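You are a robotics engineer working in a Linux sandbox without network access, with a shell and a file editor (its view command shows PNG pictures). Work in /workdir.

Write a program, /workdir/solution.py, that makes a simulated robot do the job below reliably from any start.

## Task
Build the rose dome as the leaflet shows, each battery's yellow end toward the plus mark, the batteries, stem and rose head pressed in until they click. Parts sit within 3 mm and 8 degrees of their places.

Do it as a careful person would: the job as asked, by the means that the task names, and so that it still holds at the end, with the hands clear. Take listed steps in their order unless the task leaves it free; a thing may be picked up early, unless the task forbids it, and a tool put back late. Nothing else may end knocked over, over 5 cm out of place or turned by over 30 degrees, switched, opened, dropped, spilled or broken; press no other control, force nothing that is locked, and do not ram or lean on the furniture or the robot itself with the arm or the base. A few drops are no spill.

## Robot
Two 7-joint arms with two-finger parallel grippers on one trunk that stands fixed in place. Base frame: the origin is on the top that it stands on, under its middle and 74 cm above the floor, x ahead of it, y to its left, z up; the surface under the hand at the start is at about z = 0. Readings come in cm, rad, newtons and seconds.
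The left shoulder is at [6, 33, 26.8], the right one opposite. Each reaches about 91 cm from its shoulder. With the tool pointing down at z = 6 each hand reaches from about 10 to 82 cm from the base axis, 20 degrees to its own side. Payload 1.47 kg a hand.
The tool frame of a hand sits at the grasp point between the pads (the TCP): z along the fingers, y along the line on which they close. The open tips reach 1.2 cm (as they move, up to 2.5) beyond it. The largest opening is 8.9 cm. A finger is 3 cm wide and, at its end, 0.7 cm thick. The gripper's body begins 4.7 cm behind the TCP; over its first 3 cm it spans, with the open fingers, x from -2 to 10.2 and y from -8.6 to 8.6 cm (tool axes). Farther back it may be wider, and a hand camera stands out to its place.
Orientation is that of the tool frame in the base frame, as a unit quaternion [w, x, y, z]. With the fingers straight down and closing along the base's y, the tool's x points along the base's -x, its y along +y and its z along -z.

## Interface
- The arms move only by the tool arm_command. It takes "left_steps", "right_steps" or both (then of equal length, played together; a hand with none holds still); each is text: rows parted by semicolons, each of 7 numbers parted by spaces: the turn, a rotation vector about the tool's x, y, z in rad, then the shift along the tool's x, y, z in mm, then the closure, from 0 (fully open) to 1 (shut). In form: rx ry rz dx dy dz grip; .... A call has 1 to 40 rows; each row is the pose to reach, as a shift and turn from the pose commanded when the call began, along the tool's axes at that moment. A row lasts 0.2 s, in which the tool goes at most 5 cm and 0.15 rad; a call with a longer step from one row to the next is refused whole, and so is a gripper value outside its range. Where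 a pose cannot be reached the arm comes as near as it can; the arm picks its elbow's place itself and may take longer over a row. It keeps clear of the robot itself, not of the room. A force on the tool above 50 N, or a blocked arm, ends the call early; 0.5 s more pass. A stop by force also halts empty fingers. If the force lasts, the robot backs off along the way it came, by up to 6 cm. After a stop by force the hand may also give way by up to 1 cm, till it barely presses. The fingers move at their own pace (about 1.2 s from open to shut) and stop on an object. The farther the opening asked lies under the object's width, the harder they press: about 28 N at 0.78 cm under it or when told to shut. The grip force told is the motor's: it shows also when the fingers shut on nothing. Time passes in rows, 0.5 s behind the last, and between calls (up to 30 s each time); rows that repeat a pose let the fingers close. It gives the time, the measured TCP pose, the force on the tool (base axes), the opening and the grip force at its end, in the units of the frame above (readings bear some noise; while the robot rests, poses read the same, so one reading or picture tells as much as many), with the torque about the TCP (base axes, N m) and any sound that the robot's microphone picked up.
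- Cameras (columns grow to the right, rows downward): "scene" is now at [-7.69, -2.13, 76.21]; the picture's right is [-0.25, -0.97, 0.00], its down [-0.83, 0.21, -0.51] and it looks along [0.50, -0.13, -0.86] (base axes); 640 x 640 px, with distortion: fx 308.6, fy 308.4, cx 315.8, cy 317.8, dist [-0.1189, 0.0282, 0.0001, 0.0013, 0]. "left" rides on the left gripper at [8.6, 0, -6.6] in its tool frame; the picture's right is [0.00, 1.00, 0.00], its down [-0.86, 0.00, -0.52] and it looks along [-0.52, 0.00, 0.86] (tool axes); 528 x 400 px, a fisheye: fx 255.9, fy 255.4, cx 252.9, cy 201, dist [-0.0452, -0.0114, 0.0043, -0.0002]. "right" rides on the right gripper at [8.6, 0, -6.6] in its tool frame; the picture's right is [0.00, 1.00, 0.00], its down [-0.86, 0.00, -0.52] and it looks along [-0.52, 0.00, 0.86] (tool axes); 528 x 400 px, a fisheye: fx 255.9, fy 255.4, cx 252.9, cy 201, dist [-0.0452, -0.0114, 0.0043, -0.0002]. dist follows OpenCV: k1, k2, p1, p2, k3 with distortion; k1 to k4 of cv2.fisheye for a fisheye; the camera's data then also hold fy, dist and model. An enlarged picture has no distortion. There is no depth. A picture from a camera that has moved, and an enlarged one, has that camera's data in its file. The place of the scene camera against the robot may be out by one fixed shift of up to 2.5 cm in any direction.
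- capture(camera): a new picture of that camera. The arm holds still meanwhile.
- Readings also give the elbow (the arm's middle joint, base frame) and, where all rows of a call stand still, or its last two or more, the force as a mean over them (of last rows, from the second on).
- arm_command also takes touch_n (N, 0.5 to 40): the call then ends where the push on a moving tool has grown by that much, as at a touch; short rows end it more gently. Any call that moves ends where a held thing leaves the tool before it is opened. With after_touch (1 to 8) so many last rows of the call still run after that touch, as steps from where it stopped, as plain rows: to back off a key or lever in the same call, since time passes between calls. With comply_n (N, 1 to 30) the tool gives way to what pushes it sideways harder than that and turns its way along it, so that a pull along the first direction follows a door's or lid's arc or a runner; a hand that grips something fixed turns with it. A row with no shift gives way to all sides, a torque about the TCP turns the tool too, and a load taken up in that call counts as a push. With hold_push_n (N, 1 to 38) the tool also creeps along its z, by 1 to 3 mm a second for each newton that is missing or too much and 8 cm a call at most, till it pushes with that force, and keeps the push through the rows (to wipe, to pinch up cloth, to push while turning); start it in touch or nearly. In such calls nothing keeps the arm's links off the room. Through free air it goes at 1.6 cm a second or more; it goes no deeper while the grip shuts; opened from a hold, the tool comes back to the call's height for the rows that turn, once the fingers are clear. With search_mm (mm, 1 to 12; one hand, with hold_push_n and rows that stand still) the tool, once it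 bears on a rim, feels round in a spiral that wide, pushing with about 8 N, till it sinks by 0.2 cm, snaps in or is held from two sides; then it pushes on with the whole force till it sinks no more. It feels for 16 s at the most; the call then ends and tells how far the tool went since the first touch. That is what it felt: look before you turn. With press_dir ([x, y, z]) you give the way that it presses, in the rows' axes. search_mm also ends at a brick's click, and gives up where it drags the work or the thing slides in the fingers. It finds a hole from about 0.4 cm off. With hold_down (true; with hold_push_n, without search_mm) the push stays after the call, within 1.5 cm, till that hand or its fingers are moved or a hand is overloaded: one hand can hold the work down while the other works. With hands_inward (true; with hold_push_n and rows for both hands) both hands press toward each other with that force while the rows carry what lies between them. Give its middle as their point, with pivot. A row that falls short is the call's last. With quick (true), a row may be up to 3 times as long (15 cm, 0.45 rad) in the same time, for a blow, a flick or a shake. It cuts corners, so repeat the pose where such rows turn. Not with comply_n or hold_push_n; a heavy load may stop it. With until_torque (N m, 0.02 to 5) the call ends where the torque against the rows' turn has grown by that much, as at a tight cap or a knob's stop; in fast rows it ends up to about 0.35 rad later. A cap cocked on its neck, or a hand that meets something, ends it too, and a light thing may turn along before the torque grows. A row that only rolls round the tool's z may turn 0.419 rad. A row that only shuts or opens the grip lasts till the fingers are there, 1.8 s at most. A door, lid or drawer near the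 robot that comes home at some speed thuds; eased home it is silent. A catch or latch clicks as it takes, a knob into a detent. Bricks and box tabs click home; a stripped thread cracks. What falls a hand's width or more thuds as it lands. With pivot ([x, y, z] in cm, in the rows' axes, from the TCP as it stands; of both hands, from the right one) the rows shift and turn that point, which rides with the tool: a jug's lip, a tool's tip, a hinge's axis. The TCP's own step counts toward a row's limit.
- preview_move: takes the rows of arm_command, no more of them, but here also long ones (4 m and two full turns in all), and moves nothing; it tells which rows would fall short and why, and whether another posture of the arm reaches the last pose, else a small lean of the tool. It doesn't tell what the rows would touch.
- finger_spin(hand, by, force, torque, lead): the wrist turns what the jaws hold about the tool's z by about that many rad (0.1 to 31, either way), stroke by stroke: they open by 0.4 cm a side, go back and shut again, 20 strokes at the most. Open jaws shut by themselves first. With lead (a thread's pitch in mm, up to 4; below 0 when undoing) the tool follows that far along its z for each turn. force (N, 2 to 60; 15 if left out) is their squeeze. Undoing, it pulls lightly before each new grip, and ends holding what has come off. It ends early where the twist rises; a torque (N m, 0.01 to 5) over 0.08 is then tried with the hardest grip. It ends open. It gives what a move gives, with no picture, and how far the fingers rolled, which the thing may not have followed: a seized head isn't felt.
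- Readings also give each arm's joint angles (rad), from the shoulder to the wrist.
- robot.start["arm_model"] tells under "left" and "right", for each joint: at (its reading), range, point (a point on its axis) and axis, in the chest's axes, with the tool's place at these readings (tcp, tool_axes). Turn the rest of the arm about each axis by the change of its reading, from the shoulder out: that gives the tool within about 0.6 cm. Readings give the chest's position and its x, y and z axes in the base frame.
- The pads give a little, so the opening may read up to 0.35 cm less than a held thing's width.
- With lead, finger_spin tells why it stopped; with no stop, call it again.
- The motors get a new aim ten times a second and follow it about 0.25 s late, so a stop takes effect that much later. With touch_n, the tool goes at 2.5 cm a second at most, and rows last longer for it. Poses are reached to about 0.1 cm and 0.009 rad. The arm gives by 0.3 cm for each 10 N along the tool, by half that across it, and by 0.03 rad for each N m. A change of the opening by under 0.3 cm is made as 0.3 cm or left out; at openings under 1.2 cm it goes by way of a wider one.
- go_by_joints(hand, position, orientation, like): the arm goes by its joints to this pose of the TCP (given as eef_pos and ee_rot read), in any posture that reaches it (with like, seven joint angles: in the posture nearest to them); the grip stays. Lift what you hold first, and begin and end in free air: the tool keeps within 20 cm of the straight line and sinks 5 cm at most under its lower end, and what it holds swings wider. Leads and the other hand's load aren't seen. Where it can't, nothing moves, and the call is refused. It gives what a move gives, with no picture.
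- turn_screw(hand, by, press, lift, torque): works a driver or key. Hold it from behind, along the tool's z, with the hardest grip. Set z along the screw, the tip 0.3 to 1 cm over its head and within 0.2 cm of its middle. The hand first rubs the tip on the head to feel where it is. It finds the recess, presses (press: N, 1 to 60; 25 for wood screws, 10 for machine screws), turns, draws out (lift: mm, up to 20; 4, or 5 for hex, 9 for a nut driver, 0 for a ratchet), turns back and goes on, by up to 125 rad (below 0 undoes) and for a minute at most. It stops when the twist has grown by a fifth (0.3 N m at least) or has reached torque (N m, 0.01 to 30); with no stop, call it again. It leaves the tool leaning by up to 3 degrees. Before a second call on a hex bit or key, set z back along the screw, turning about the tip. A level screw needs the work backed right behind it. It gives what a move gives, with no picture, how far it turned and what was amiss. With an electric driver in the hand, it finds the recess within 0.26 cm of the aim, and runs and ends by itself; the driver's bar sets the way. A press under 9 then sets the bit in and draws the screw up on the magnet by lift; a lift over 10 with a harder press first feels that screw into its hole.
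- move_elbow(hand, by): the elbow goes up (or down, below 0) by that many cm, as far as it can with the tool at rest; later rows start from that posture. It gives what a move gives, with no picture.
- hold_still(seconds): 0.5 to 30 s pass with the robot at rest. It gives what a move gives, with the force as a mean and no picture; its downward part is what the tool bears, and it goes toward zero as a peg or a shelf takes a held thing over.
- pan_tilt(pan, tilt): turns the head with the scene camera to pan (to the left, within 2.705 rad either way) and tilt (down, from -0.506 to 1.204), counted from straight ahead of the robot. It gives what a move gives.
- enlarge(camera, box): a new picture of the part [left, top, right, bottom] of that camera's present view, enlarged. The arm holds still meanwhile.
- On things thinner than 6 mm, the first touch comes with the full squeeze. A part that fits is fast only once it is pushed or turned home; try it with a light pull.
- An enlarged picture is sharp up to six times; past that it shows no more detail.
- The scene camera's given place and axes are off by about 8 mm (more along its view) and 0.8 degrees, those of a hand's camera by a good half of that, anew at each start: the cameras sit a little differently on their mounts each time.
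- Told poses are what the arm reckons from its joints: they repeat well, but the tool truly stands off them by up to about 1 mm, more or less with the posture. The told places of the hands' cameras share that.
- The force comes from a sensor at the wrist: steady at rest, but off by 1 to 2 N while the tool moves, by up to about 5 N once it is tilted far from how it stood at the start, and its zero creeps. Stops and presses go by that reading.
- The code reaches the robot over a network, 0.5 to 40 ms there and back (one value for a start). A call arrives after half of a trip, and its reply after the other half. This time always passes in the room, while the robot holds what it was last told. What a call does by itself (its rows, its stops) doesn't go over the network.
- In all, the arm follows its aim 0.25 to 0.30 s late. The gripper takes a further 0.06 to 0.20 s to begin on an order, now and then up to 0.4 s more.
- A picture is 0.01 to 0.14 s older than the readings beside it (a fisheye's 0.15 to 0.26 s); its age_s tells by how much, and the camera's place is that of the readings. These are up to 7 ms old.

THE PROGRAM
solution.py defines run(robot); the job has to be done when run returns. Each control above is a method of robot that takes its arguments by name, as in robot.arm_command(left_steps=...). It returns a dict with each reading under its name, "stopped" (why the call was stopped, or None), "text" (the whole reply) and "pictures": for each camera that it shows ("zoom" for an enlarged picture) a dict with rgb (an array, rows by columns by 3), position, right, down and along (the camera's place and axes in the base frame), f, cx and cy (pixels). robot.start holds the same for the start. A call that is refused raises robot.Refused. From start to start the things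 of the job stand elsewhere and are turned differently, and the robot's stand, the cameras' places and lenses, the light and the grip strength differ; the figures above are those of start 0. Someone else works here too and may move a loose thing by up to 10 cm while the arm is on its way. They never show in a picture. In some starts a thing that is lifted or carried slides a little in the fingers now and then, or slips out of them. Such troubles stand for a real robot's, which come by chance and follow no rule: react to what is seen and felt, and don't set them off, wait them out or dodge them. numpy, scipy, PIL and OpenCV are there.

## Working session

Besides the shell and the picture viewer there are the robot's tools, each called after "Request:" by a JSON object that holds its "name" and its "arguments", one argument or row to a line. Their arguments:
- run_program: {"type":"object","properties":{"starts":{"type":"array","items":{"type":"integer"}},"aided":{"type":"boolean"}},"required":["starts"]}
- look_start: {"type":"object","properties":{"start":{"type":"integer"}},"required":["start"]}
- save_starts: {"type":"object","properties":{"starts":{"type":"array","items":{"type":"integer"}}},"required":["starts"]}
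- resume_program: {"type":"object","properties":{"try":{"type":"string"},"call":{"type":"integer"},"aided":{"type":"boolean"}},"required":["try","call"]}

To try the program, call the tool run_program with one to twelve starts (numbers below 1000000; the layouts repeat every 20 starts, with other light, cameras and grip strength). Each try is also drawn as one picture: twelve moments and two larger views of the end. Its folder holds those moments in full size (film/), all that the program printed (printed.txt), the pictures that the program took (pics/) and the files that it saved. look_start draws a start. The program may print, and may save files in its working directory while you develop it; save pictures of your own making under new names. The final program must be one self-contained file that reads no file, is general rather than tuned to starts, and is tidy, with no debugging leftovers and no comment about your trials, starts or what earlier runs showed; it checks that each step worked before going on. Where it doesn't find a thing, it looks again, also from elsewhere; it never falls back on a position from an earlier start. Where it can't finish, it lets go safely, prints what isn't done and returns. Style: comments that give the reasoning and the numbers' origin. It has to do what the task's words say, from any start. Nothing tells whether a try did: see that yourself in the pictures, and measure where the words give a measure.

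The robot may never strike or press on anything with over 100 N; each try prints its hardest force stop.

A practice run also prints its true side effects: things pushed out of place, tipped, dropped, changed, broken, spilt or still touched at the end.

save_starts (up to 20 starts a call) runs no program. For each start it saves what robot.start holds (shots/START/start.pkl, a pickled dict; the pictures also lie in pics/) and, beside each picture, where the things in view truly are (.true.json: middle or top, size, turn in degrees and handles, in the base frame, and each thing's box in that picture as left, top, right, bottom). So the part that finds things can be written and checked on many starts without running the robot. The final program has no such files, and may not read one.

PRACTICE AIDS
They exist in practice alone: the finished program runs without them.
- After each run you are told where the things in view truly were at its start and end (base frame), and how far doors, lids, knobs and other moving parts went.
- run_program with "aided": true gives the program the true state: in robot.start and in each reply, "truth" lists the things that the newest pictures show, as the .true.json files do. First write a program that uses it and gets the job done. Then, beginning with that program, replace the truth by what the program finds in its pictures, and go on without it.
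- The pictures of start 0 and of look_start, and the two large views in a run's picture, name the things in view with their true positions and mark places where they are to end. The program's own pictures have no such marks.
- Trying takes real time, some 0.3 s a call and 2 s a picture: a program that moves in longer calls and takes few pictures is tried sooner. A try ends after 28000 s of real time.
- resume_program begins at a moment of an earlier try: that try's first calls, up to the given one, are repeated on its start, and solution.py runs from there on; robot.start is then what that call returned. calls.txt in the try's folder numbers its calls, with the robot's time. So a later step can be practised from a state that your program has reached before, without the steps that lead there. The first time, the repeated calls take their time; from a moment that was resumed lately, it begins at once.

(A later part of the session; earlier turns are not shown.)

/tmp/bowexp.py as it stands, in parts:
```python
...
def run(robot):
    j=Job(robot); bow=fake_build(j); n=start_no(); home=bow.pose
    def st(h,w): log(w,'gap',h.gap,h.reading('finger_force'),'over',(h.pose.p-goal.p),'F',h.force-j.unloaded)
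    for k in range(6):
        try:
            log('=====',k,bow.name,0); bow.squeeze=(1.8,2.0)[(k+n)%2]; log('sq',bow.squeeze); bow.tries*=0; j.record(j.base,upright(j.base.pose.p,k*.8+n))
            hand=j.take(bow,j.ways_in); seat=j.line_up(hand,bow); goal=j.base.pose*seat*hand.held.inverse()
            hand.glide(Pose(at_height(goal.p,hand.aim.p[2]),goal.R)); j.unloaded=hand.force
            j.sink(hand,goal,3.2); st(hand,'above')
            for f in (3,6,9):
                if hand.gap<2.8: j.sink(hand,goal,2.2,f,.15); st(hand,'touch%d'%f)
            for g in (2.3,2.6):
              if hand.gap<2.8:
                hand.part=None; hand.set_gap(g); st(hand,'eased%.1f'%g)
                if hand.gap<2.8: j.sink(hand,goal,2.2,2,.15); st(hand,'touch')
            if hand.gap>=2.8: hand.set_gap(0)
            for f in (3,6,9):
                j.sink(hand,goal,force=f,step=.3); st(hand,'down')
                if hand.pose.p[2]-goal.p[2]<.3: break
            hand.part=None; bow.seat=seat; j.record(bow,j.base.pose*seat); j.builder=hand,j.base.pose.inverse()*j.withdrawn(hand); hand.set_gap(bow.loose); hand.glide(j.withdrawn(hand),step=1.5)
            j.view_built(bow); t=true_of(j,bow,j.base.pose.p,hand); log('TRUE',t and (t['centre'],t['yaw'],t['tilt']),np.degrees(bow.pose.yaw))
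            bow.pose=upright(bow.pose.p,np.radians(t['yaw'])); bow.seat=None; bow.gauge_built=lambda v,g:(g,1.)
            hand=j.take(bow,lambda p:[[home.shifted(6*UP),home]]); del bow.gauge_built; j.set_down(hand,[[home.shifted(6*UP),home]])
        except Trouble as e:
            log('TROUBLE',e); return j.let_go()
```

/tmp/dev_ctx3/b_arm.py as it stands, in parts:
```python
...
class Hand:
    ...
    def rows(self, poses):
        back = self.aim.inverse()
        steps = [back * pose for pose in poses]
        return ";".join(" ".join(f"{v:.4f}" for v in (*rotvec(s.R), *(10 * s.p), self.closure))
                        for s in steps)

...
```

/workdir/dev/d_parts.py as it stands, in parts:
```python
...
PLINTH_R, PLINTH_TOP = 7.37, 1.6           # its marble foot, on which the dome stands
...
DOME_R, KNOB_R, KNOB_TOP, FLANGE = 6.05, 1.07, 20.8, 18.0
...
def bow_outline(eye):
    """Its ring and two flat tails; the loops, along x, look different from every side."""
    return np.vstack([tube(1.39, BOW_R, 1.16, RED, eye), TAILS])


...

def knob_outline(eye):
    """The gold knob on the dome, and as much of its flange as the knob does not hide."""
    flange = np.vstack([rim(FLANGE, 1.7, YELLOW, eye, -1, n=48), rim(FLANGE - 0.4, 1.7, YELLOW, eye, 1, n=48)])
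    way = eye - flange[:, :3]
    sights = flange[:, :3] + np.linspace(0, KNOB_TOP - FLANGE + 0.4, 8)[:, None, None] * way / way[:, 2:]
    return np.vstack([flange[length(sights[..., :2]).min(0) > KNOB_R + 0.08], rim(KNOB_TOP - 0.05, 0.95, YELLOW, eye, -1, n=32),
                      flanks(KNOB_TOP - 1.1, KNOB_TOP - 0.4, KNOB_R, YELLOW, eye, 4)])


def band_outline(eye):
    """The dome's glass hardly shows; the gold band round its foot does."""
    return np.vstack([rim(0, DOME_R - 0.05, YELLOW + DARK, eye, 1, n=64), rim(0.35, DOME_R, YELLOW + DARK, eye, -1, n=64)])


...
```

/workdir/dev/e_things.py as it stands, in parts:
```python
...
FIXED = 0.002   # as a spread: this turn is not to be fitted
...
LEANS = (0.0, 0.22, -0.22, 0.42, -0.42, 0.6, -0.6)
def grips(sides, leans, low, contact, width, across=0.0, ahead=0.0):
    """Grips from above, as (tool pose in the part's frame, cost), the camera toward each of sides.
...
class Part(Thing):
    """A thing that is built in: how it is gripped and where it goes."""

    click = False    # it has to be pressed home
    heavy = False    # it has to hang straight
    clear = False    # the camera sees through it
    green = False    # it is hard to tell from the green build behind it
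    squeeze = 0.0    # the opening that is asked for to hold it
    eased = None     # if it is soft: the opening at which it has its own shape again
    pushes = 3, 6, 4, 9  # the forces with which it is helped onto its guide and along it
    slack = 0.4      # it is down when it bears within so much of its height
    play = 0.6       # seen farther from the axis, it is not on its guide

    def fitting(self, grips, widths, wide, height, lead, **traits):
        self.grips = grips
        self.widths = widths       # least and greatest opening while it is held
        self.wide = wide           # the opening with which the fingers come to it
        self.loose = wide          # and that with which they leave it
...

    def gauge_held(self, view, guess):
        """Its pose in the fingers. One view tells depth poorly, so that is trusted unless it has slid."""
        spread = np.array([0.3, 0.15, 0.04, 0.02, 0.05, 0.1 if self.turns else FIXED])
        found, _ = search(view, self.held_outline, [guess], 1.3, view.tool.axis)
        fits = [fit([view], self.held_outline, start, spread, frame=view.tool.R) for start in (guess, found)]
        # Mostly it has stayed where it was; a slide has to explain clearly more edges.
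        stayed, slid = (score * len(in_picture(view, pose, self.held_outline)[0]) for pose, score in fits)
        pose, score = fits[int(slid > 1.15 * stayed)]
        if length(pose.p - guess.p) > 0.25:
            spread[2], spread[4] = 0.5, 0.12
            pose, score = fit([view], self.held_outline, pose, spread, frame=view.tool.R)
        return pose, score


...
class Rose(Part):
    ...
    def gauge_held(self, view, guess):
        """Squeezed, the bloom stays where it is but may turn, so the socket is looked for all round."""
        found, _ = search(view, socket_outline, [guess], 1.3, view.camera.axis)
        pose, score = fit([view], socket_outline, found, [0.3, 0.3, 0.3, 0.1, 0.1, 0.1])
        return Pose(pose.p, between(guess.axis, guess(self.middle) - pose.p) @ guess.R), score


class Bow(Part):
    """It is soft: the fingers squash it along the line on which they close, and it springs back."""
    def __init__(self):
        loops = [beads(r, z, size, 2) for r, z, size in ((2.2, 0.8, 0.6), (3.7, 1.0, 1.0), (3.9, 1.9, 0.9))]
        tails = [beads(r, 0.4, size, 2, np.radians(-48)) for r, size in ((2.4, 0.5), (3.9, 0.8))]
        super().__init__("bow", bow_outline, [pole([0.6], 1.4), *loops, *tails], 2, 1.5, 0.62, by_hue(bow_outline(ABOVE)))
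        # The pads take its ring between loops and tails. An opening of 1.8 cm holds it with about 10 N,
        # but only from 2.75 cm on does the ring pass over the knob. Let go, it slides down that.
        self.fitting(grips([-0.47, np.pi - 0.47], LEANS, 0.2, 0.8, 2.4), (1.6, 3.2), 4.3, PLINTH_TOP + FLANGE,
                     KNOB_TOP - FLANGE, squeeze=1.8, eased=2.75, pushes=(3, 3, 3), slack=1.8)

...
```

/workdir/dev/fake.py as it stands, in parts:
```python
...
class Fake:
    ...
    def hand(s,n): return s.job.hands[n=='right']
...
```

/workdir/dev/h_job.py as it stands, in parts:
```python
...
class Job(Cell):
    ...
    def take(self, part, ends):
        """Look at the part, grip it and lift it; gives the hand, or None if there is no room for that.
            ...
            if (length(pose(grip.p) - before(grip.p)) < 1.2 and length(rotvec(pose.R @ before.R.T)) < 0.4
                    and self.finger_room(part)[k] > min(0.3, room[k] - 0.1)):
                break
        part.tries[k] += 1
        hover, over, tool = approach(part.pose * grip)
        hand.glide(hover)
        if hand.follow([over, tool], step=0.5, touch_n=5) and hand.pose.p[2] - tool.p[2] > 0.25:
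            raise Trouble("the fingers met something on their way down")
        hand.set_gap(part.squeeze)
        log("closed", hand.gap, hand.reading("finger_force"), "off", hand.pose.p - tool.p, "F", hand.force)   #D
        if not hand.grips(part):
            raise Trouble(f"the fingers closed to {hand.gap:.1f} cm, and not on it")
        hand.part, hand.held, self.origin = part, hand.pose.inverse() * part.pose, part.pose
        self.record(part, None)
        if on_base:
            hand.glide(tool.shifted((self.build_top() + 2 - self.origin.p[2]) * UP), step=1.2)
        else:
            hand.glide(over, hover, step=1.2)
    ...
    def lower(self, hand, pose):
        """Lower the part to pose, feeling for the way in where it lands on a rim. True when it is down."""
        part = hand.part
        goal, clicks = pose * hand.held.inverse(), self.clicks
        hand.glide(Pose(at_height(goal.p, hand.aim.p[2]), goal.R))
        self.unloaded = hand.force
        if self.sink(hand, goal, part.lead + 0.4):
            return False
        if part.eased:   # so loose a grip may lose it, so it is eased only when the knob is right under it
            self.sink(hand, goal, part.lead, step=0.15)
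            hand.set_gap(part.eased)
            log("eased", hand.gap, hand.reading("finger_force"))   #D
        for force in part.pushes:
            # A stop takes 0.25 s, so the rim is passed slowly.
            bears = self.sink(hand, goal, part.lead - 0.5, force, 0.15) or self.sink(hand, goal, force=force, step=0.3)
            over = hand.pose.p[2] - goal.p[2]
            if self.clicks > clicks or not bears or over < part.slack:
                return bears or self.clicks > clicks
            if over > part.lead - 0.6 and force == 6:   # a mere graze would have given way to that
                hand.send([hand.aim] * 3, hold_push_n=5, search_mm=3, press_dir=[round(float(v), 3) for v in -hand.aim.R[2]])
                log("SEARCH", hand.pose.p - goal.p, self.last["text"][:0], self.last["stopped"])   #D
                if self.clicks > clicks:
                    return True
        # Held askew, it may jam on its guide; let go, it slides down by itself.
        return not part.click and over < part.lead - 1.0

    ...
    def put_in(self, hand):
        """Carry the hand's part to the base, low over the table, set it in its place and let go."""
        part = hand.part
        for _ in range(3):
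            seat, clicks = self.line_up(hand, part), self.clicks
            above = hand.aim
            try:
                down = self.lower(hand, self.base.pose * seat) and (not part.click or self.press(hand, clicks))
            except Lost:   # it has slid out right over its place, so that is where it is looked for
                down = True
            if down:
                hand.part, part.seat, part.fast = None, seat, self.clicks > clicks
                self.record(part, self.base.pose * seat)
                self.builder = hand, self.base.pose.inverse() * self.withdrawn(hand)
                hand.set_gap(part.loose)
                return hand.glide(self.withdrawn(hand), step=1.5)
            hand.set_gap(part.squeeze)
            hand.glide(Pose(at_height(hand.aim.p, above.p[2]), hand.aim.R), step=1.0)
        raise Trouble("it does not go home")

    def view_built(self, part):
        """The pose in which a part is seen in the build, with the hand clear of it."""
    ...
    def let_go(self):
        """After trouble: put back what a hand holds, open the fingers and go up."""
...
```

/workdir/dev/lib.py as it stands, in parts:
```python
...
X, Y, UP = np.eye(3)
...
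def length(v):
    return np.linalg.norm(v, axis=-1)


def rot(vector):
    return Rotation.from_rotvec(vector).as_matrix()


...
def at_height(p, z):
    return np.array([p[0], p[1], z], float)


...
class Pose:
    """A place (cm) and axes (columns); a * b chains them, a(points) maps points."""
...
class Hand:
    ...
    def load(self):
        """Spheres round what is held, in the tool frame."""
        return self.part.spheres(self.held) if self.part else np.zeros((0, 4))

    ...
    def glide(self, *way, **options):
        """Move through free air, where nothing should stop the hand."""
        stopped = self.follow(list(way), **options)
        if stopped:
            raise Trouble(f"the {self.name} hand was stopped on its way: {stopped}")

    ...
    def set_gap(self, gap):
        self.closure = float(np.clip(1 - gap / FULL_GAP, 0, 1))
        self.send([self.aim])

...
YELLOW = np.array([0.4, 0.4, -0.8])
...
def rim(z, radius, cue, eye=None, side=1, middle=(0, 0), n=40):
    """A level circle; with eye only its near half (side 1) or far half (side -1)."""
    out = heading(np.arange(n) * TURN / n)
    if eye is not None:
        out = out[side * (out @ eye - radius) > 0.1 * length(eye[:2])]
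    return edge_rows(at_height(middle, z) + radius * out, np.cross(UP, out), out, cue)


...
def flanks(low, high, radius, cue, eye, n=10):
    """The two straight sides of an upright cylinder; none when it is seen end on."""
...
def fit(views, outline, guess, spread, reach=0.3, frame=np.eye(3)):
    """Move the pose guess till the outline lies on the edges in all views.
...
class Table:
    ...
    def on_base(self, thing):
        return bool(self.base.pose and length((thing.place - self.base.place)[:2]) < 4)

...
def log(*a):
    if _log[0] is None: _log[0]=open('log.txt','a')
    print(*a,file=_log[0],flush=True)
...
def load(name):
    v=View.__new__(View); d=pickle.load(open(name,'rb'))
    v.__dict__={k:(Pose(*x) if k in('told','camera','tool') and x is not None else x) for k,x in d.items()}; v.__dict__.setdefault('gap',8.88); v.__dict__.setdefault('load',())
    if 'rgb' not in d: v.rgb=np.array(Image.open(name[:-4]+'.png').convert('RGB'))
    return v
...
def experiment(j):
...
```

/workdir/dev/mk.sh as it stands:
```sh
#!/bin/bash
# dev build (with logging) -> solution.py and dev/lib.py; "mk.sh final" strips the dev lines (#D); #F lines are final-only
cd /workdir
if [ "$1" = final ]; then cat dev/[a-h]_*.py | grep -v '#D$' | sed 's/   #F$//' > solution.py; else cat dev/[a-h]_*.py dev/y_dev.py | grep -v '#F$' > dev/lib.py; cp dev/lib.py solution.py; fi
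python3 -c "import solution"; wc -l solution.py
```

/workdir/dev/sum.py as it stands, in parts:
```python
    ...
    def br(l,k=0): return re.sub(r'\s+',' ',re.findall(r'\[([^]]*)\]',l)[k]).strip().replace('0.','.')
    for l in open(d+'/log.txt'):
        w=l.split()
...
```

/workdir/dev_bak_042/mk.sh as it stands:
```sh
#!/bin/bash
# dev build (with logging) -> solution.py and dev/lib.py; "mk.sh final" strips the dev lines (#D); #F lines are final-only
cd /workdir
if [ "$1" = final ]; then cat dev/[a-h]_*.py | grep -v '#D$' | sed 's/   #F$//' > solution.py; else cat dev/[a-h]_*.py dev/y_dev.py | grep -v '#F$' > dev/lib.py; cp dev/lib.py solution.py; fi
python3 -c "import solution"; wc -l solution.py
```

```bash
cd /workdir
cp /tmp/bowexp.py dev/z_bowexp.txt; cat > /tmp/e1.py <<'E'
import sys; sys.path.insert(0,'dev'); from ed import *
cut('h_job.py','        if part.eased:','        for force in part.pushes:','')
sub('h_job.py','            hand.set_gap(part.squeeze)\n            hand.glide(Pose(at_height(hand.aim.p, above','            hand.glide(Pose(at_height(hand.aim.p, above')
sub('e_things.py','    eased = None     # if it is soft: the opening at which it has its own shape again\n','')
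cut('e_things.py','        # The pads take its ring between loops and tails.','    def gauge_held(self, view, guess):\n        across','''        # The pads take its ring between loops and tails; asked for 1.9 cm, they hold it with about 8 N.
        # The ring is oval then, but springs round as the knob's edge enters it.
        self.fitting(grips([-0.47, np.pi - 0.47], LEANS, 0.2, 0.8, 2.4), (1.6, 3.2), 4.3, PLINTH_TOP + FLANGE,
                     KNOB_TOP - FLANGE, squeeze=1.9)

    def gauge_built(self, views, due):
        """The knob tells where it has to be; only its turn is open."""
        def outline(eye):
            return past_post(bow_outline(eye), eye, KNOB_R, KNOB_TOP - FLANGE)
        return max((fit(views, outline, due * Pose(R=rot(turn * UP)), [0.1, 0.1, 0.2, FIXED, FIXED, 0.05])
                    for turn in np.linspace(-0.48, 0.48, 13)), key=lambda found: found[1])

''')
cut('d_parts.py','def knob_outline','def band_outline','''def past_post(rows, eye, radius, top):
    """The rows that an upright post on the axis does not hide."""
    way = eye - rows[:, :3]
    sights = rows[:, :3] + np.linspace(0, 1, 8)[:, None, None] * way * (top - rows[:, 2:3]) / way[:, 2:]
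    return rows[length(sights[..., :2]).min(0) > radius + 0.08]


def knob_outline(eye):
    """The gold knob on the dome, and its flange."""
    flange = np.vstack([rim(FLANGE, 1.7, YELLOW, eye, -1, n=48), rim(FLANGE - 0.4, 1.7, YELLOW, eye, 1, n=48)])
    return np.vstack([past_post(flange, eye, KNOB_R, KNOB_TOP), rim(KNOB_TOP - 0.05, 0.95, YELLOW, eye, -1, n=32),
                      flanks(KNOB_TOP - 1.1, KNOB_TOP - 0.4, KNOB_R, YELLOW, eye, 4)])


''')
s=open('/tmp/bowexp.py').read()
a=s.index("            hand=j.take(bow,j.ways_in)"); b=s.index("            j.view_built(bow)")
s=s[:a]+"            hand=j.take(bow,j.ways_in); j.put_in(hand)\n"+s[b:]
s=s.replace("(1.8,2.0)[(k+n)%2]","(1.9,1.6,0)[(k+n)%3]").replace("return j.let_go()","j.let_go()\n            if bow.pose is None or j.on_base(bow): return")
open('/tmp/bowexp.py','w').write(s)
E
python3 /tmp/e1.py; dev/mk.sh; cat > /tmp/t.py <<'E'
import sys,glob,pickle; sys.path.insert(0,'dev'); from lib import *
bow=Bow()
for f in sorted(glob.glob('runs/04[345]*/m*inspect_bow.pkl')):
    d,n=f.rsplit('/',1); vs=[load(f'{d}/v{n[1:-4]}{k}.pkl') for k in (0,1)]
    b=[l for l in open(d+'/log.txt')]; i=next(i for i,l in enumerate(b) if n[1:-4] in l); l=b[i+1]
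    off=np.array(l[l.index('[')+1:l.index(']')].split(),float); p,R=pickle.load(open(f,'rb'))[0]
    P,s=bow.gauge_built(vs,Pose(p-off,R)); tr=b[i+2].strip() if b[i+2].startswith('TRUE') else ''
    print(d[5:],P.p-p+off,'%.1f %.2f'%(np.degrees(P.yaw),s),l[-12:-1],tr[:45])
E
python3 /tmp/t.py; cat dev/lib.py /tmp/bowexp.py > solution.py
```

```text
2276 solution.py
043_start120 [-0.    0.08 -0.  ] 123.4 0.67  score 0.49 
043_start121 [-0.03  0.04 -0.01] -173.4 0.61  score 0.44 
043_start122 [-0.04 -0.02  0.03] 76.7 0.50  score 0.10 
043_start123 [ 0.05 -0.01 -0.07] 31.6 0.59  score 0.43 
043_start123 [ 0.02  0.02 -0.07] 39.6 0.63  score 0.44 
043_start124 [ 0.07  0.05 -0.13] -65.2 0.23  score 0.15 
043_start125 [-0.08  0.01 -0.  ] 165.8 0.79  score 0.61 
043_start125 [-0.   -0.06 -0.01] 172.3 0.61  score 0.44 
043_start126 [-0.02 -0.07 -0.08] 85.3 0.61  score 0.44 
043_start127 [-0.05 -0.02 -0.09] 65.9 0.66  score 0.49 
043_start127 [0.09 0.07 0.01] 74.5 0.57  score 0.40 
043_start128 [-0.03  0.01  0.03] 178.4 0.57  score 0.41 
043_start129 [ 0.06  0.01 -0.04] 117.8 0.76  score 0.60 
043_start129 [ 0.03 -0.04  0.01] 110.1 0.69  score 0.49 
044_start123 [-0.01  0.06 -0.02] 16.6 0.68  score 0.52 TRUE ([45.4, -23.4, 19.4], 16.0, 0) 27.380879
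044_start123 [ 0.02  0.08 -0.04] -108.5 0.57  score 0.42 TRUE ([45.5, -23.3, 19.4], -109.0, 0) -106.78
044_start123 [-0.01  0.02 -0.05] 113.9 0.13  score 0.13 TRUE ([45.5, -23.6, 21.1], 117.0, 17) 119.054
044_start128 [-0.01 -0.01 -0.05] 131.7 0.57  score 0.42 TRUE ([46.9, -32.8, 19.4], -49.0, 0) 133.8597
044_start128 [ 0.02  0.06 -0.01] -2.4 0.62  score 0.48 TRUE ([47.0, -32.8, 19.4], -3.0, 0) -0.303594
044_start128 [ 0.09  0.03 -0.06] 44.0 0.67  score 0.48 TRUE ([47.1, -32.8, 19.4], 44.0, 0) 45.533026
044_start128 [ 0.1   0.03 -0.11] 87.1 0.65  score 0.47 TRUE ([47.2, -32.8, 19.4], 87.0, 0) 91.369649
045_start122 [-0.06  0.01  0.03] -31.2 0.57  score 0.46 TRUE ([47.6, -32.9, 19.4], 148.0, 0) -29.9148
045_start122 [0.05 0.   0.03] 14.2 0.57  score 0.42 TRUE ([47.6, -33.0, 19.4], 14.0, 0) 15.921721
045_start122 [-0.    0.04  0.02] 60.2 0.55  score 0.13 TRUE ([47.6, -32.9, 19.4], 60.0, 0) 61.758346
045_start124 [-0.01  0.14 -0.02] 82.1 0.70  score 0.55 TRUE ([41.9, -43.1, 19.4], -98.0, 0) 84.67666
045_start127 [ 0.02  0.03 -0.03] 74.4 0.54  score 0.15 TRUE ([46.1, -28.0, 19.4], -106.0, 0) 76.5639
045_start127 [-0.03  0.07 -0.  ] 120.8 0.51  score 0.11 TRUE ([46.1, -27.9, 19.4], 120.0, 0) 122.4006
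045_start127 [ 0.03 -0.03 -0.01] -13.0 0.58  score 0.41 TRUE ([46.2, -28.0, 19.4], -13.0, 0) -11.7627
045_start127 [ 0.   -0.04  0.  ] 32.5 0.53  score 0.14 TRUE ([46.2, -28.0, 19.4], 32.0, 0) 34.073870
045_start127 [ 0.07  0.15 -0.05] 78.9 0.54  score 0.13 TRUE ([46.3, -27.8, 19.4], 78.0, 0) 79.910493
045_start127 [-0.02  0.07  0.  ] 124.0 0.50  score 0.12 TRUE ([46.1, -27.7, 19.4], 124.0, 0) 125.7471
045_start129 [ 0.06 -0.01 -0.04] 9.5 0.58  score 0.41 TRUE ([50.4, -40.8, 19.4], -171.0, 0) 11.1555
045_start129 [ 0.07  0.   -0.04] 55.1 0.56  score 0.36 TRUE ([50.5, -40.7, 19.4], 55.0, 0) 56.992180
045_start129 [-0.01 -0.01  0.07] 111.6 0.06  score 0.07 TRUE ([49.8, -41.4, 21.1], 104.0, 39) 102.828
```

Request:
{"name": "run_program", "arguments": {
  "starts": [122,124,125,129],
  "aided": true
}}

```text
start 122: the program ran to its end; ended at 715 s after 458 calls; force stops 0; side effects: none; picture: runs/046_start122/film.png
truly, at the start (base frame, cm): marble dome base middle [21.7, -1.4, 3.2], turned -96.0 degrees; moss cover middle [43.9, -6.1, 2.0], turned -87.0 degrees; light ring middle [33.5, 43.6, 0.6], turned 63.0 degrees; large leaf pair middle [42.5, 49.9, 1.9], turned 100.0 degrees; small leaf trio middle [43.1, 22.0, 0.9], turned 31.0 degrees; sepal star middle [49.8, 10.3, 0.6], turned 96.0 degrees; clear dome middle [47.6, -33.0, 10.4], turned 147.0 degrees; satin bow middle [23.0, -30.8, 1.4], turned -106.0 degrees; battery middle [37.2, 9.9, 0.7], turned 60.0 degrees; battery middle [25.0, 47.5, 0.7], turned -79.0 degrees; rose stem middle [50.3, 48.3, 5.1], turned -90.0 degrees; silk rose head middle [31.2, 27.7, 3.6], turned -73.0 degrees; leaflet middle [65.9, 1.1, 13.3], turned -86.0 degrees; peg board middle [46.3, 39.8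, 1.4], turned -90.0 degrees; battery rest middle [29.2, 27.2, 0.6], turned -104.0 degrees
truly, at the end (base frame, cm): marble dome base middle [21.7, -1.4, 3.2], turned -96.0 degrees; moss cover middle [43.9, -6.1, 2.0], turned -87.0 degrees; light ring middle [33.5, 43.6, 0.6], turned 63.0 degrees; large leaf pair middle [42.5, 49.9, 1.9], turned 100.0 degrees; small leaf trio middle [43.1, 22.0, 0.9], turned 31.0 degrees; sepal star middle [49.8, 10.3, 0.6], turned 96.0 degrees; clear dome middle [47.2, -32.4, 10.4], turned 149.0 degrees; satin bow middle [23.2, -30.9, 1.4], turned 69.0 degrees; battery middle [37.2, 9.9, 0.7], turned 60.0 degrees; battery middle [25.0, 47.5, 0.7], turned -79.0 degrees; rose stem middle [50.3, 48.3, 5.1], turned -90.0 degrees; silk rose head middle [31.2, 27.7, 3.6], turned -73.0 degrees

start 124: the program ran to its end; ended at 847 s after 541 calls; force stops 0; side effects: none; picture: runs/046_start124/film.png
truly, at the start (base frame, cm): marble dome base middle [21.8, -12.1, 3.2], turned -96.0 degrees; moss cover middle [3.2, -21.6, 2.0], turned 0.0 degrees; light ring middle [37.7, -26.6, 0.6], turned -11.0 degrees; large leaf pair middle [42.6, 7.6, 0.9], turned -29.0 degrees; small leaf trio middle [34.0, 45.1, 0.9], turned 104.0 degrees; sepal star middle [37.7, -5.4, 0.6], turned -139.0 degrees; clear dome middle [41.9, -43.3, 10.4], turned 177.0 degrees; satin bow middle [15.9, -51.1, 1.4], turned -52.0 degrees; battery middle [26.3, 1.4, 0.7], turned -19.0 degrees; battery middle [35.3, -12.3, 0.7], turned -81.0 degrees; rose stem middle [42.8, 34.0, 5.1], turned -90.0 degrees; silk rose head middle [49.2, 33.5, 2.0], turned -153.0 degrees; battery rest middle [23.3, 9.5, 0.6], turned -90.0 degrees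; peg board middle [38.8, 25.5, 1.4], turned -90.0 degrees; leaflet middle [62.0, -17.4, 13.3], turned -93.0 degrees; floral foam block middle [68.0, -55.8, 5.5], turned -99.0 degrees
truly, at the end (base frame, cm): marble dome base middle [21.8, -12.1, 3.2], turned -96.0 degrees; moss cover middle [3.2, -21.6, 2.0], turned 0.0 degrees; light ring middle [37.7, -26.6, 0.6], turned -11.0 degrees; large leaf pair middle [42.6, 7.6, 0.9], turned -29.0 degrees; small leaf trio middle [34.0, 45.1, 0.9], turned 104.0 degrees; sepal star middle [37.7, -5.4, 0.6], turned -139.0 degrees; clear dome middle [43.7, -41.5, 10.4], turned 176.0 degrees; satin bow middle [16.3, -51.2, 1.4], turned 124.0 degrees; battery middle [26.3, 1.4, 0.7], turned -19.0 degrees; battery middle [35.3, -12.3, 0.7], turned -81.0 degrees; rose stem middle [42.8, 34.0, 5.1], turned -90.0 degrees; silk rose head middle [49.2, 33.5, 2.0], turned -153.0 degrees

start 125: the program ran to its end; ended at 698 s after 505 calls; force stops 0; side effects: none; picture: runs/046_start125/film.png
truly, at the start (base frame, cm): marble dome base middle [38.6, -12.0, 3.2], turned -7.0 degrees; moss cover middle [20.1, -19.7, 2.0], turned -148.0 degrees; light ring middle [22.4, -0.5, 0.6], turned -76.0 degrees; large leaf pair middle [30.7, 30.4, 0.9], turned 85.0 degrees; small leaf trio middle [44.0, 38.1, 1.9], turned -176.0 degrees; sepal star middle [8.4, 14.2, 0.6], turned 98.0 degrees; clear dome middle [44.5, -35.6, 10.4], turned 102.0 degrees; satin bow middle [28.9, -34.9, 1.4], turned -120.0 degrees; battery middle [40.7, 4.4, 0.7], turned 104.0 degrees; battery middle [11.7, -0.9, 0.7], turned 143.0 degrees; rose stem middle [48.3, 42.4, 5.1], turned -87.0 degrees; silk rose head middle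 [21.6, 15.7, 3.2], turned -121.0 degrees; leaflet middle [60.7, -2.0, 13.3], turned -90.0 degrees; battery rest middle [22.1, 15.6, 0.6], turned -86.0 degrees; peg board middle [44.7, 33.7, 1.4], turned -87.0 degrees
truly, at the end (base frame, cm): marble dome base middle [33.9, -6.7, 3.2], turned -4.0 degrees; moss cover middle [20.1, -19.7, 2.0], turned -148.0 degrees; light ring middle [22.4, -0.5, 0.6], turned -76.0 degrees; large leaf pair middle [30.7, 30.4, 0.9], turned 85.0 degrees; small leaf trio middle [44.0, 38.1, 1.9], turned -176.0 degrees; sepal star middle [8.4, 14.2, 0.6], turned 98.0 degrees; clear dome middle [44.7, -35.0, 10.4], turned 102.0 degrees; satin bow middle [28.9, -34.9, 1.4], turned 62.0 degrees; battery middle [40.7, 4.4, 0.7], turned 104.0 degrees; battery middle [11.7, -0.9, 0.7], turned 143.0 degrees; rose stem middle [48.3, 42.4, 5.1], turned -87.0 degrees; silk rose head middle [21.6, 15.7, 3.2], turned -121.0 degrees

start 129: the program ran to its end; ended at 229 s after 168 calls; force stops 0; side effects: none; picture: runs/046_start129/film.png
truly, at the start (base frame, cm): marble dome base middle [19.4, -7.0, 3.2], turned 111.0 degrees; moss cover middle [46.6, -22.0, 2.0], turned -83.0 degrees; light ring middle [22.4, 21.9, 0.6], turned 113.0 degrees; large leaf pair middle [29.7, 37.5, 0.9], turned 95.0 degrees; small leaf trio middle [46.4, 27.4, 1.9], turned 97.0 degrees; sepal star middle [9.2, 8.1, 0.6], turned -16.0 degrees; clear dome middle [50.3, -40.8, 10.4], turned -104.0 degrees; satin bow middle [17.3, -43.4, 1.4], turned -154.0 degrees; battery middle [22.6, -25.4, 0.7], turned 20.0 degrees; battery middle [45.2, -6.1, 0.7], turned 23.0 degrees; rose stem middle [49.7, 36.7, 5.1], turned -89.0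 degrees; silk rose head middle [50.4, 14.1, 2.5], turned -126.0 degrees; leaflet middle [66.6, -6.9, 13.3], turned -93.0 degrees; battery rest middle [28.3, 9.5, 0.6], turned -90.0 degrees; peg board middle [45.9, 28.1, 1.4], turned -89.0 degrees
truly, at the end (base frame, cm): marble dome base middle [19.4, -7.0, 3.2], turned 111.0 degrees; moss cover middle [46.6, -22.0, 2.0], turned -83.0 degrees; light ring middle [22.4, 21.9, 0.6], turned 113.0 degrees; large leaf pair middle [29.7, 37.5, 0.9], turned 95.0 degrees; small leaf trio middle [46.4, 27.4, 1.9], turned 97.0 degrees; sepal star middle [9.2, 8.1, 0.6], turned -16.0 degrees; clear dome middle [50.2, -40.8, 10.4], turned -104.0 degrees; satin bow middle [18.3, -43.3, 1.4], turned 14.0 degrees; battery middle [22.6, -25.4, 0.7], turned 20.0 degrees; battery middle [45.2, -6.1, 0.7], turned 23.0 degrees; rose stem middle [49.7, 36.7, 5.1], turned -89.0 degrees; silk rose head middle [50.4, 14.1, 2.5], turned -126.0 degrees
```

```bash
cd /workdir; for s in 122 124 125 129; do echo "--- $s"; sed -n '/===== /,$p' runs/046_start$s/log.txt | grep -E "^sq|^held|^lowered|^SEARCH|^TRUE|TROUB|SLIP|^inspect" | sed -E 's/^lowered \[ *\S+ +\S+ +(\S+) *\].*\] (\S+) (\S+)$/v\1 g\2 f\3/; s/^held .*\] \[(.*)\] score/h[\1]/; s/stopped.*//; s/inspect \[.*\] //; s/TRUE \(\[.*\], /T/' | tr '\n' '|' | sed 's/sq/\nsq/g; s/  */ /g' | cut -c1-330; echo; done
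```

```text
--- 122

sq 0|h[-0.07 0.23 0.56] 0.39 gap 1.88|v2.74 g1.88 f3|v2.73 g1.88 f6|SEARCH [ 0.41 -0.51 2.73] None|v2.71 g1.88 f4|v2.71 g1.88 f9|h[-0.36 -0.34 1.67] 0.37 gap 1.88|v2.7 g1.88 f3|v2.7 g1.88 f6|SEARCH [-0.01 0.06 -0.12] |v-0.12 g2.88 f4|turn 1.1 score 0.63|T149.0, 0) -29.914895682298432|v-0.05 g2.92 f3|
sq 1.9|h[-0.27 0.15 0.74] 0.81 gap 2.16|v2.59 g2.8 f3|v-0. g2.88 f6|turn 1.6 score 0.52|T14.0, 0) 15.921722410829114|v-0.06 g2.88 f3|
sq 1.6|TROUBLE from close by it is not where it was seen|
sq 0|h[-0.29 -0.02 1.09] 0.76 gap 1.88|v2.82 g1.88 f3|v2.82 g1.88 f6|SEARCH [-0.35 0.18 2.9 ] None|v2.91 g1.88 f4|v2.79 g1.88 f9|h[-0.01 -0.51 1.01] 0.77 gap 1.88|v2.79 g1.88 f3|v2.79 g1.88 f6|SEARCH [ 0.07 -0.23 2.75] None|v2.75 g1.88 f4|v2.76 g1.88 f9|h[0.29 0.03 0.55] 0.80 gap 1.88|v2.79 g1.88 f3|v2.76 g1.88 f6|SEARCH [0.21 0
sq 1.9|h[-0.21 0.52 0.2 ] 0.74 gap 2.16|v2.81 g2.16 f3|v2.74 g2.12 f6|SEARCH [ 0. -0.09 -0.04] |v-0.04 g2.88 f4|turn 2.7 score 0.52|T-29.0, 0) -26.568408118576105|v-0.06 g2.92 f3|
sq 1.6|h[-0.37 0.51 0.35] 0.69 gap 2.0|v2.86 g2.0 f3|v2.84 g2.0 f6|SEARCH [-0.73 -0.53 2.84] None|v2.78 g1.96 f4|v2.78 g1.96 f9|h[-0.07 1.26 2.99] 0.71 gap 1.96|v2.78 g1.96 f3|v2.78 g1.96 f6|SEARCH [0.17 0.01 2.77] None|v2.73 g1.96 f4|v2.73 g1.96 f9|h[ 0.38 -0.58 0.82] 0.70 gap 1.96|v2.78 g1.96 f3|v2.78 g1.96 f6|SEARCH [ 0.68 -0

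--- 124

sq 1.6|h[-0.21 0.2 0.6 ] 0.65 gap 1.95|v2.78 g1.95 f3|v2.78 g1.95 f6|SEARCH [ 0.03 -0.09 2.74] None|v2.73 g1.91 f4|v2.73 g1.91 f9|h[ 0.04 -0.47 2.29] 0.63 gap 1.91|v2.74 g1.91 f3|v2.76 g1.91 f6|SEARCH [0.31 0.28 2.67] None|v2.68 g1.95 f4|v2.69 g1.95 f9|h[ 0.48 -1.56 0.94] 0.53 gap 1.95|v2.76 g1.91 f3|v2.7 g1.91 f6|SEARCH [-0.14 
sq 0|h[-0.29 0.07 0.44] 0.75 gap 1.89|v2.79 g1.89 f3|v2.79 g1.89 f6|SEARCH [ 0.52 -0.49 2.74] None|v2.75 g1.85 f4|v2.75 g1.85 f9|h[ 0.27 -0.23 1.15] 0.63 gap 1.85|v2.81 g1.85 f3|v2.81 g1.85 f6|SEARCH [0.15 0.11 2.86] None|v2.77 g1.85 f4|v2.8 g1.85 f9|h[ 0.23 -0.37 0.6 ] 0.58 gap 1.85|v2.75 g1.85 f3|v2.75 g1.85 f6|SEARCH [-0.11 0
sq 1.9|h[-0.07 -0.02 0.67] 0.65 gap 2.08|v-0.05 g2.88 f3|turn 1.4 score 0.64|T-5.0, 0) 176.34990555854367|v-0.09 g2.92 f3|
sq 1.6|h[-0.09 -0.82 0.46] 0.37 gap 1.99|v2.81 g1.99 f3|v2.8 g1.95 f6|SEARCH [-0.06 0.18 2.63] None|v2.62 g1.99 f4|v2.6 g1.99 f9|h[0.15 0.03 1.12] 0.35 gap 1.99|v2.64 g1.99 f3|v2.65 g1.99 f6|SEARCH [-0. -0.16 2.54] None|v2.54 g2.04 f4|v2.54 g2.04 f9|h[ 0.05 -1.57 0.86] 0.43 gap 1.99|v2.59 g1.99 f3|v2.59 g1.99 f6|SEARCH [ 0.12 -0
sq 0|h[0.09 0.31 0.46] 0.72 gap 1.89|v2.8 g1.89 f3|v2.8 g1.89 f6|SEARCH [-0.06 -0.92 2.73] None|v2.74 g1.85 f4|v2.75 g1.85 f9|h[ 0.11 -0.06 1.36] 0.73 gap 1.85|v2.79 g1.85 f3|v2.8 g1.85 f6|SEARCH [-0.04 -0.83 2.77] None|v2.77 g1.85 f4|v2.77 g1.85 f9|h[ 0.03 -0.58 1.03] 0.72 gap 1.85|v2.77 g1.85 f3|v2.77 g1.85 f6|SEARCH [-0.41 -0
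sq 1.9|h[0.12 0.14 0.51] 0.68 gap 2.08|v2.78 g2.08 f3|v-0.04 g2.88 f6|turn 1.9 score 0.67|T132.0, 0) 133.85977509335868|v-0.05 g2.92 f3|

--- 125

sq 0|h[0.22 0.16 0.85] 0.48 gap 1.87|v2.68 g1.87 f3|v2.68 g1.87 f6|SEARCH [-0.15 0.64 2.72] None|v2.68 g1.87 f4|v2.65 g1.87 f9|h[0.15 0.32 1.53] 0.48 gap 1.87|v2.76 g1.87 f3|v2.73 g1.87 f6|SEARCH [-0.11 -0.08 -0.09] |v-0.09 g2.89 f4|turn 0.9 score 0.68|T-39.0, 0) 141.9724458744721|v-0.02 g2.92 f3|
sq 1.9|h[0.39 0.08 0.92] 0.49 gap 2.11|v-0.06 g2.89 f3|turn 1.3 score 0.67|T-174.0, 0) -172.19093679578776|v-0.03 g2.92 f3|
sq 1.6|h[0.08 0.46 0.85] 0.39 gap 2.01|v-0.03 g2.89 f3|turn 1.8 score 0.64|T-128.0, 0) -126.35431122965103|v-0.1 g2.92 f3|
sq 0|h[0.11 0.12 0.37] 0.56 gap 1.9|v2.78 g1.9 f3|v2.78 g1.9 f6|SEARCH [0.44 0.61 2.76] None|v2.76 g1.87 f4|v2.76 g1.87 f9|h[-0. 0.66 1.47] 0.54 gap 1.87|v2.74 g1.87 f3|v2.74 g1.87 f6|SEARCH [0.23 0.05 2.72] None|v2.73 g1.87 f4|v2.71 g1.87 f9|h[0.08 0.09 1.01] 0.57 gap 1.87|v2.8 g1.87 f3|v2.78 g1.87 f6|SEARCH [0.19 1.02 2.79] No
sq 1.9|h[ 0.11 -0.14 0.08] 0.46 gap 2.18|v2.57 g2.79 f3|v-0.12 g2.89 f6|turn 1.4 score 0.66|T144.0, 0) 145.3189371614908|v-0.05 g2.89 f3|
sq 1.6|h[ 0.17 -0.19 0.79] 0.48 gap 2.04|v2.71 g2.04 f3|v-0.12 g2.89 f6|turn 1.4 score 0.72|T-170.0, 0) -168.84444200861833|v0.04 g2.92 f3|

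--- 129

sq 1.9|h[0.33 2.18 2.9 ] 0.64 gap 2.09|v2.93 g2.09 f3|v2.93 g2.09 f6|SEARCH [ 0.06 -0.05 0.1 ] |v0.1 g2.84 f4|turn 1.3 score 0.35|T-170.0, 0) 11.155556365191707|v-0.15 g2.84 f3|
sq 1.6|SLIP bow [ 19.38 -43.61 5.96] 1.57 0.0 |TROUBLE the bow has slipped out of the fingers|
```

```bash
cd /workdir
sed -i 's/asked for 1.9 cm, they hold it with about 8 N/asked for 1.95 cm, they hold it with about 7 N/; s/squeeze=1.9)/squeeze=1.95)/; s/# The ring is oval then, but springs round as the knob.s edge enters it./# The ring is oval then, yet just wide enough for the knob'"'"'s edge to enter, at which it springs round./' dev/e_things.py; dev/mk.sh; cat > /tmp/t.py <<'E'
import sys,glob,pickle; sys.path.insert(0,'dev'); from lib import *
for f in sorted(glob.glob('runs/03*_start1[0-9][0-9][0-9]/t*.pkl')):
    t,P=pickle.load(open(f,'rb')); d,n=f.rsplit('/',1); vs=sorted(glob.glob(f'{d}/v{n[1:4]}_*.pkl'))
    print(d[5:],n[1:4],t['name'],t['centre'],t['yaw'],t['tilt'],t.get('foot_top_z'),len(vs))
E
python3 /tmp/t.py; grep -h -E "DROPPED|TRUE|SLIP" runs/036_start1*/log.txt | cut -c1-200 | head -5; grep -h SLIP runs/03[2-8]*/log.txt | grep -v bow | cut -c1-100
```

```text
2276 solution.py
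038_start1003 008 large leaf pair [9.3, -43.0, 0.9] 82.0 178 [-0.1, 1.9] 2
038_start1003 011 small leaf trio [13.9, 36.8, 0.9] 17.0 0 [0.0, 1.8] 2
038_start1003 016 satin bow [37.0, -33.7, 1.4] -26.0 144 [-2.0, 4.9] 2
038_start1003 019 rose stem [27.4, 63.4, -73.5] 102.0 94 [-74.6, -72.3] 8
038_start1003 022 silk rose head [46.8, -42.4, 2.1] 123.0 72 [-1.9, 6.1] 8
038_start1003 025 moss cover [29.5, -51.8, 2.0] -4.0 0 [0.0, 4.0] 8
038_start1007 007 light ring [43.6, -47.5, 0.6] 43.0 0 [0.0, 1.1] 8
038_start1007 010 large leaf pair [13.3, 49.8, 1.0] -58.0 71 [-1.2, 3.2] 8
038_start1007 013 small leaf trio [16.6, 45.5, 0.9] 88.0 0 [0.0, 1.8] 6
038_start1007 016 sepal star [29.2, 37.0, 0.6] 149.0 0 [0.0, 1.2] 8
038_start1007 019 satin bow [24.2, -56.6, 1.4] 119.0 144 [-2.0, 4.9] 8
038_start1007 022 rose stem [40.9, 44.1, 0.5] -59.0 94 [-0.4, 1.5] 8
038_start1007 025 silk rose head [23.4, 13.8, 2.0] -35.0 77 [-2.2, 6.2] 8
038_start1007 028 moss cover [19.7, -26.4, 2.0] -174.0 0 [0.0, 4.0] 2
038_start1008 007 light ring [39.8, -18.6, 2.1] -86.0 90 [-0.9, 5.1] 8
038_start1008 010 large leaf pair [27.0, 55.0, 1.0] 169.0 71 [-1.2, 3.2] 8
038_start1008 013 small leaf trio [43.9, -53.0, 0.9] -114.0 0 [0.0, 1.8] 8
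038_start1008 016 sepal star [29.0, -36.8, 0.5] 17.0 178 [-0.1, 1.2] 8
038_start1008 019 satin bow [18.4, -45.7, 1.4] -104.0 0 [0.0, 2.7] 8
038_start1008 022 rose stem [16.5, 25.8, 0.5] -87.0 94 [-0.5, 1.6] 2
038_start1013 008 light ring [27.8, -44.4, 0.6] -2.0 0 [0.0, 1.1] 8
038_start1013 011 large leaf pair [19.7, 60.4, 0.9] 21.0 178 [-0.1, 1.9] 8
038_start1013 014 small leaf trio [21.1, 59.4, 0.9] -170.0 0 [0.0, 1.8] 8
038_start1013 017 sepal star [18.5, 46.1, 0.5] -164.0 178 [-0.1, 1.2] 8
038_start1013 020 satin bow [36.1, -30.6, 1.4] 112.0 0 [0.0, 2.7] 8
038_start1013 024 silk rose head [51.3, -42.4, 2.1] -68.0 72 [-1.9, 6.1] 8
038_start1013 027 moss cover [22.8, -20.7, 2.0] -89.0 0 [0.0, 4.0] 8
038_start1016 008 light ring [22.9, -50.3, 0.6] 48.0 0 [0.0, 1.1] 8
038_start1016 011 large leaf pair [16.2, 44.5, 0.9] -30.0 178 [-0.1, 1.9] 6
038_start1016 014 small leaf trio [19.9, -40.4, 0.9] -174.0 0 [0.0, 1.8] 2
038_start1016 017 sepal star [35.2, -14.2, 0.5] -77.0 178 [-0.1, 1.2] 8
038_start1016 021 rose stem [47.7, 41.5, 0.5] 4.0 94 [-0.5, 1.6] 8
DROPPED light ring [34.14  3.15  8.45] [-0.01 -0.05  0.  ]
TRUE light ring {'name': 'light ring', 'centre': [35.5, 3.8, 6.3], 'size': [4.6, 4.6, 1.1], 'yaw': -174.0, 'tilt': 25, 'foot_top_z': [4.6, 8.0]} base [33.23  2.49 -0.01] -2.9767936610956625
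DROPPED leaf pair [37.53 -6.18 14.35] [-0.06 -0.5  -0.  ]
TRUE leaf pair {'name': 'large leaf pair', 'centre': [45.2, -6.5, 0.9], 'size': [9.2, 3.0, 1.9], 'yaw': -70.0, 'tilt': 178, 'foot_top_z': [-0.1, 1.9]} base [35.28 -5.89 -0.03] -1.8347732368622918
DROPPED leaf pair [37.43 -6.54 14.49] [ 0.18  0.21 -0.  ]
SLIP leaf trio [25.09 -6.43 14.49] 3.28 1.2 stopped in row 3 (right hand): the held thing left the t
SLIP leaf pair [25.6  20.95 14.73] 0.0 22.7 stopped (right hand): the held thing left the tool; the 
SLIP dome [ 42.76 -35.8    6.07] 0.0 16.1 stopped in row 7 (right hand): the held thing left the too
SLIP battery [40.81  4.4   5.76] 0.0 21.3 stopped in row 6 (left hand): the held thing left the tool
SLIP rose head [32.96  4.69 10.57] 0.76 1.5 stopped (right hand): the held thing left the tool; the 
```

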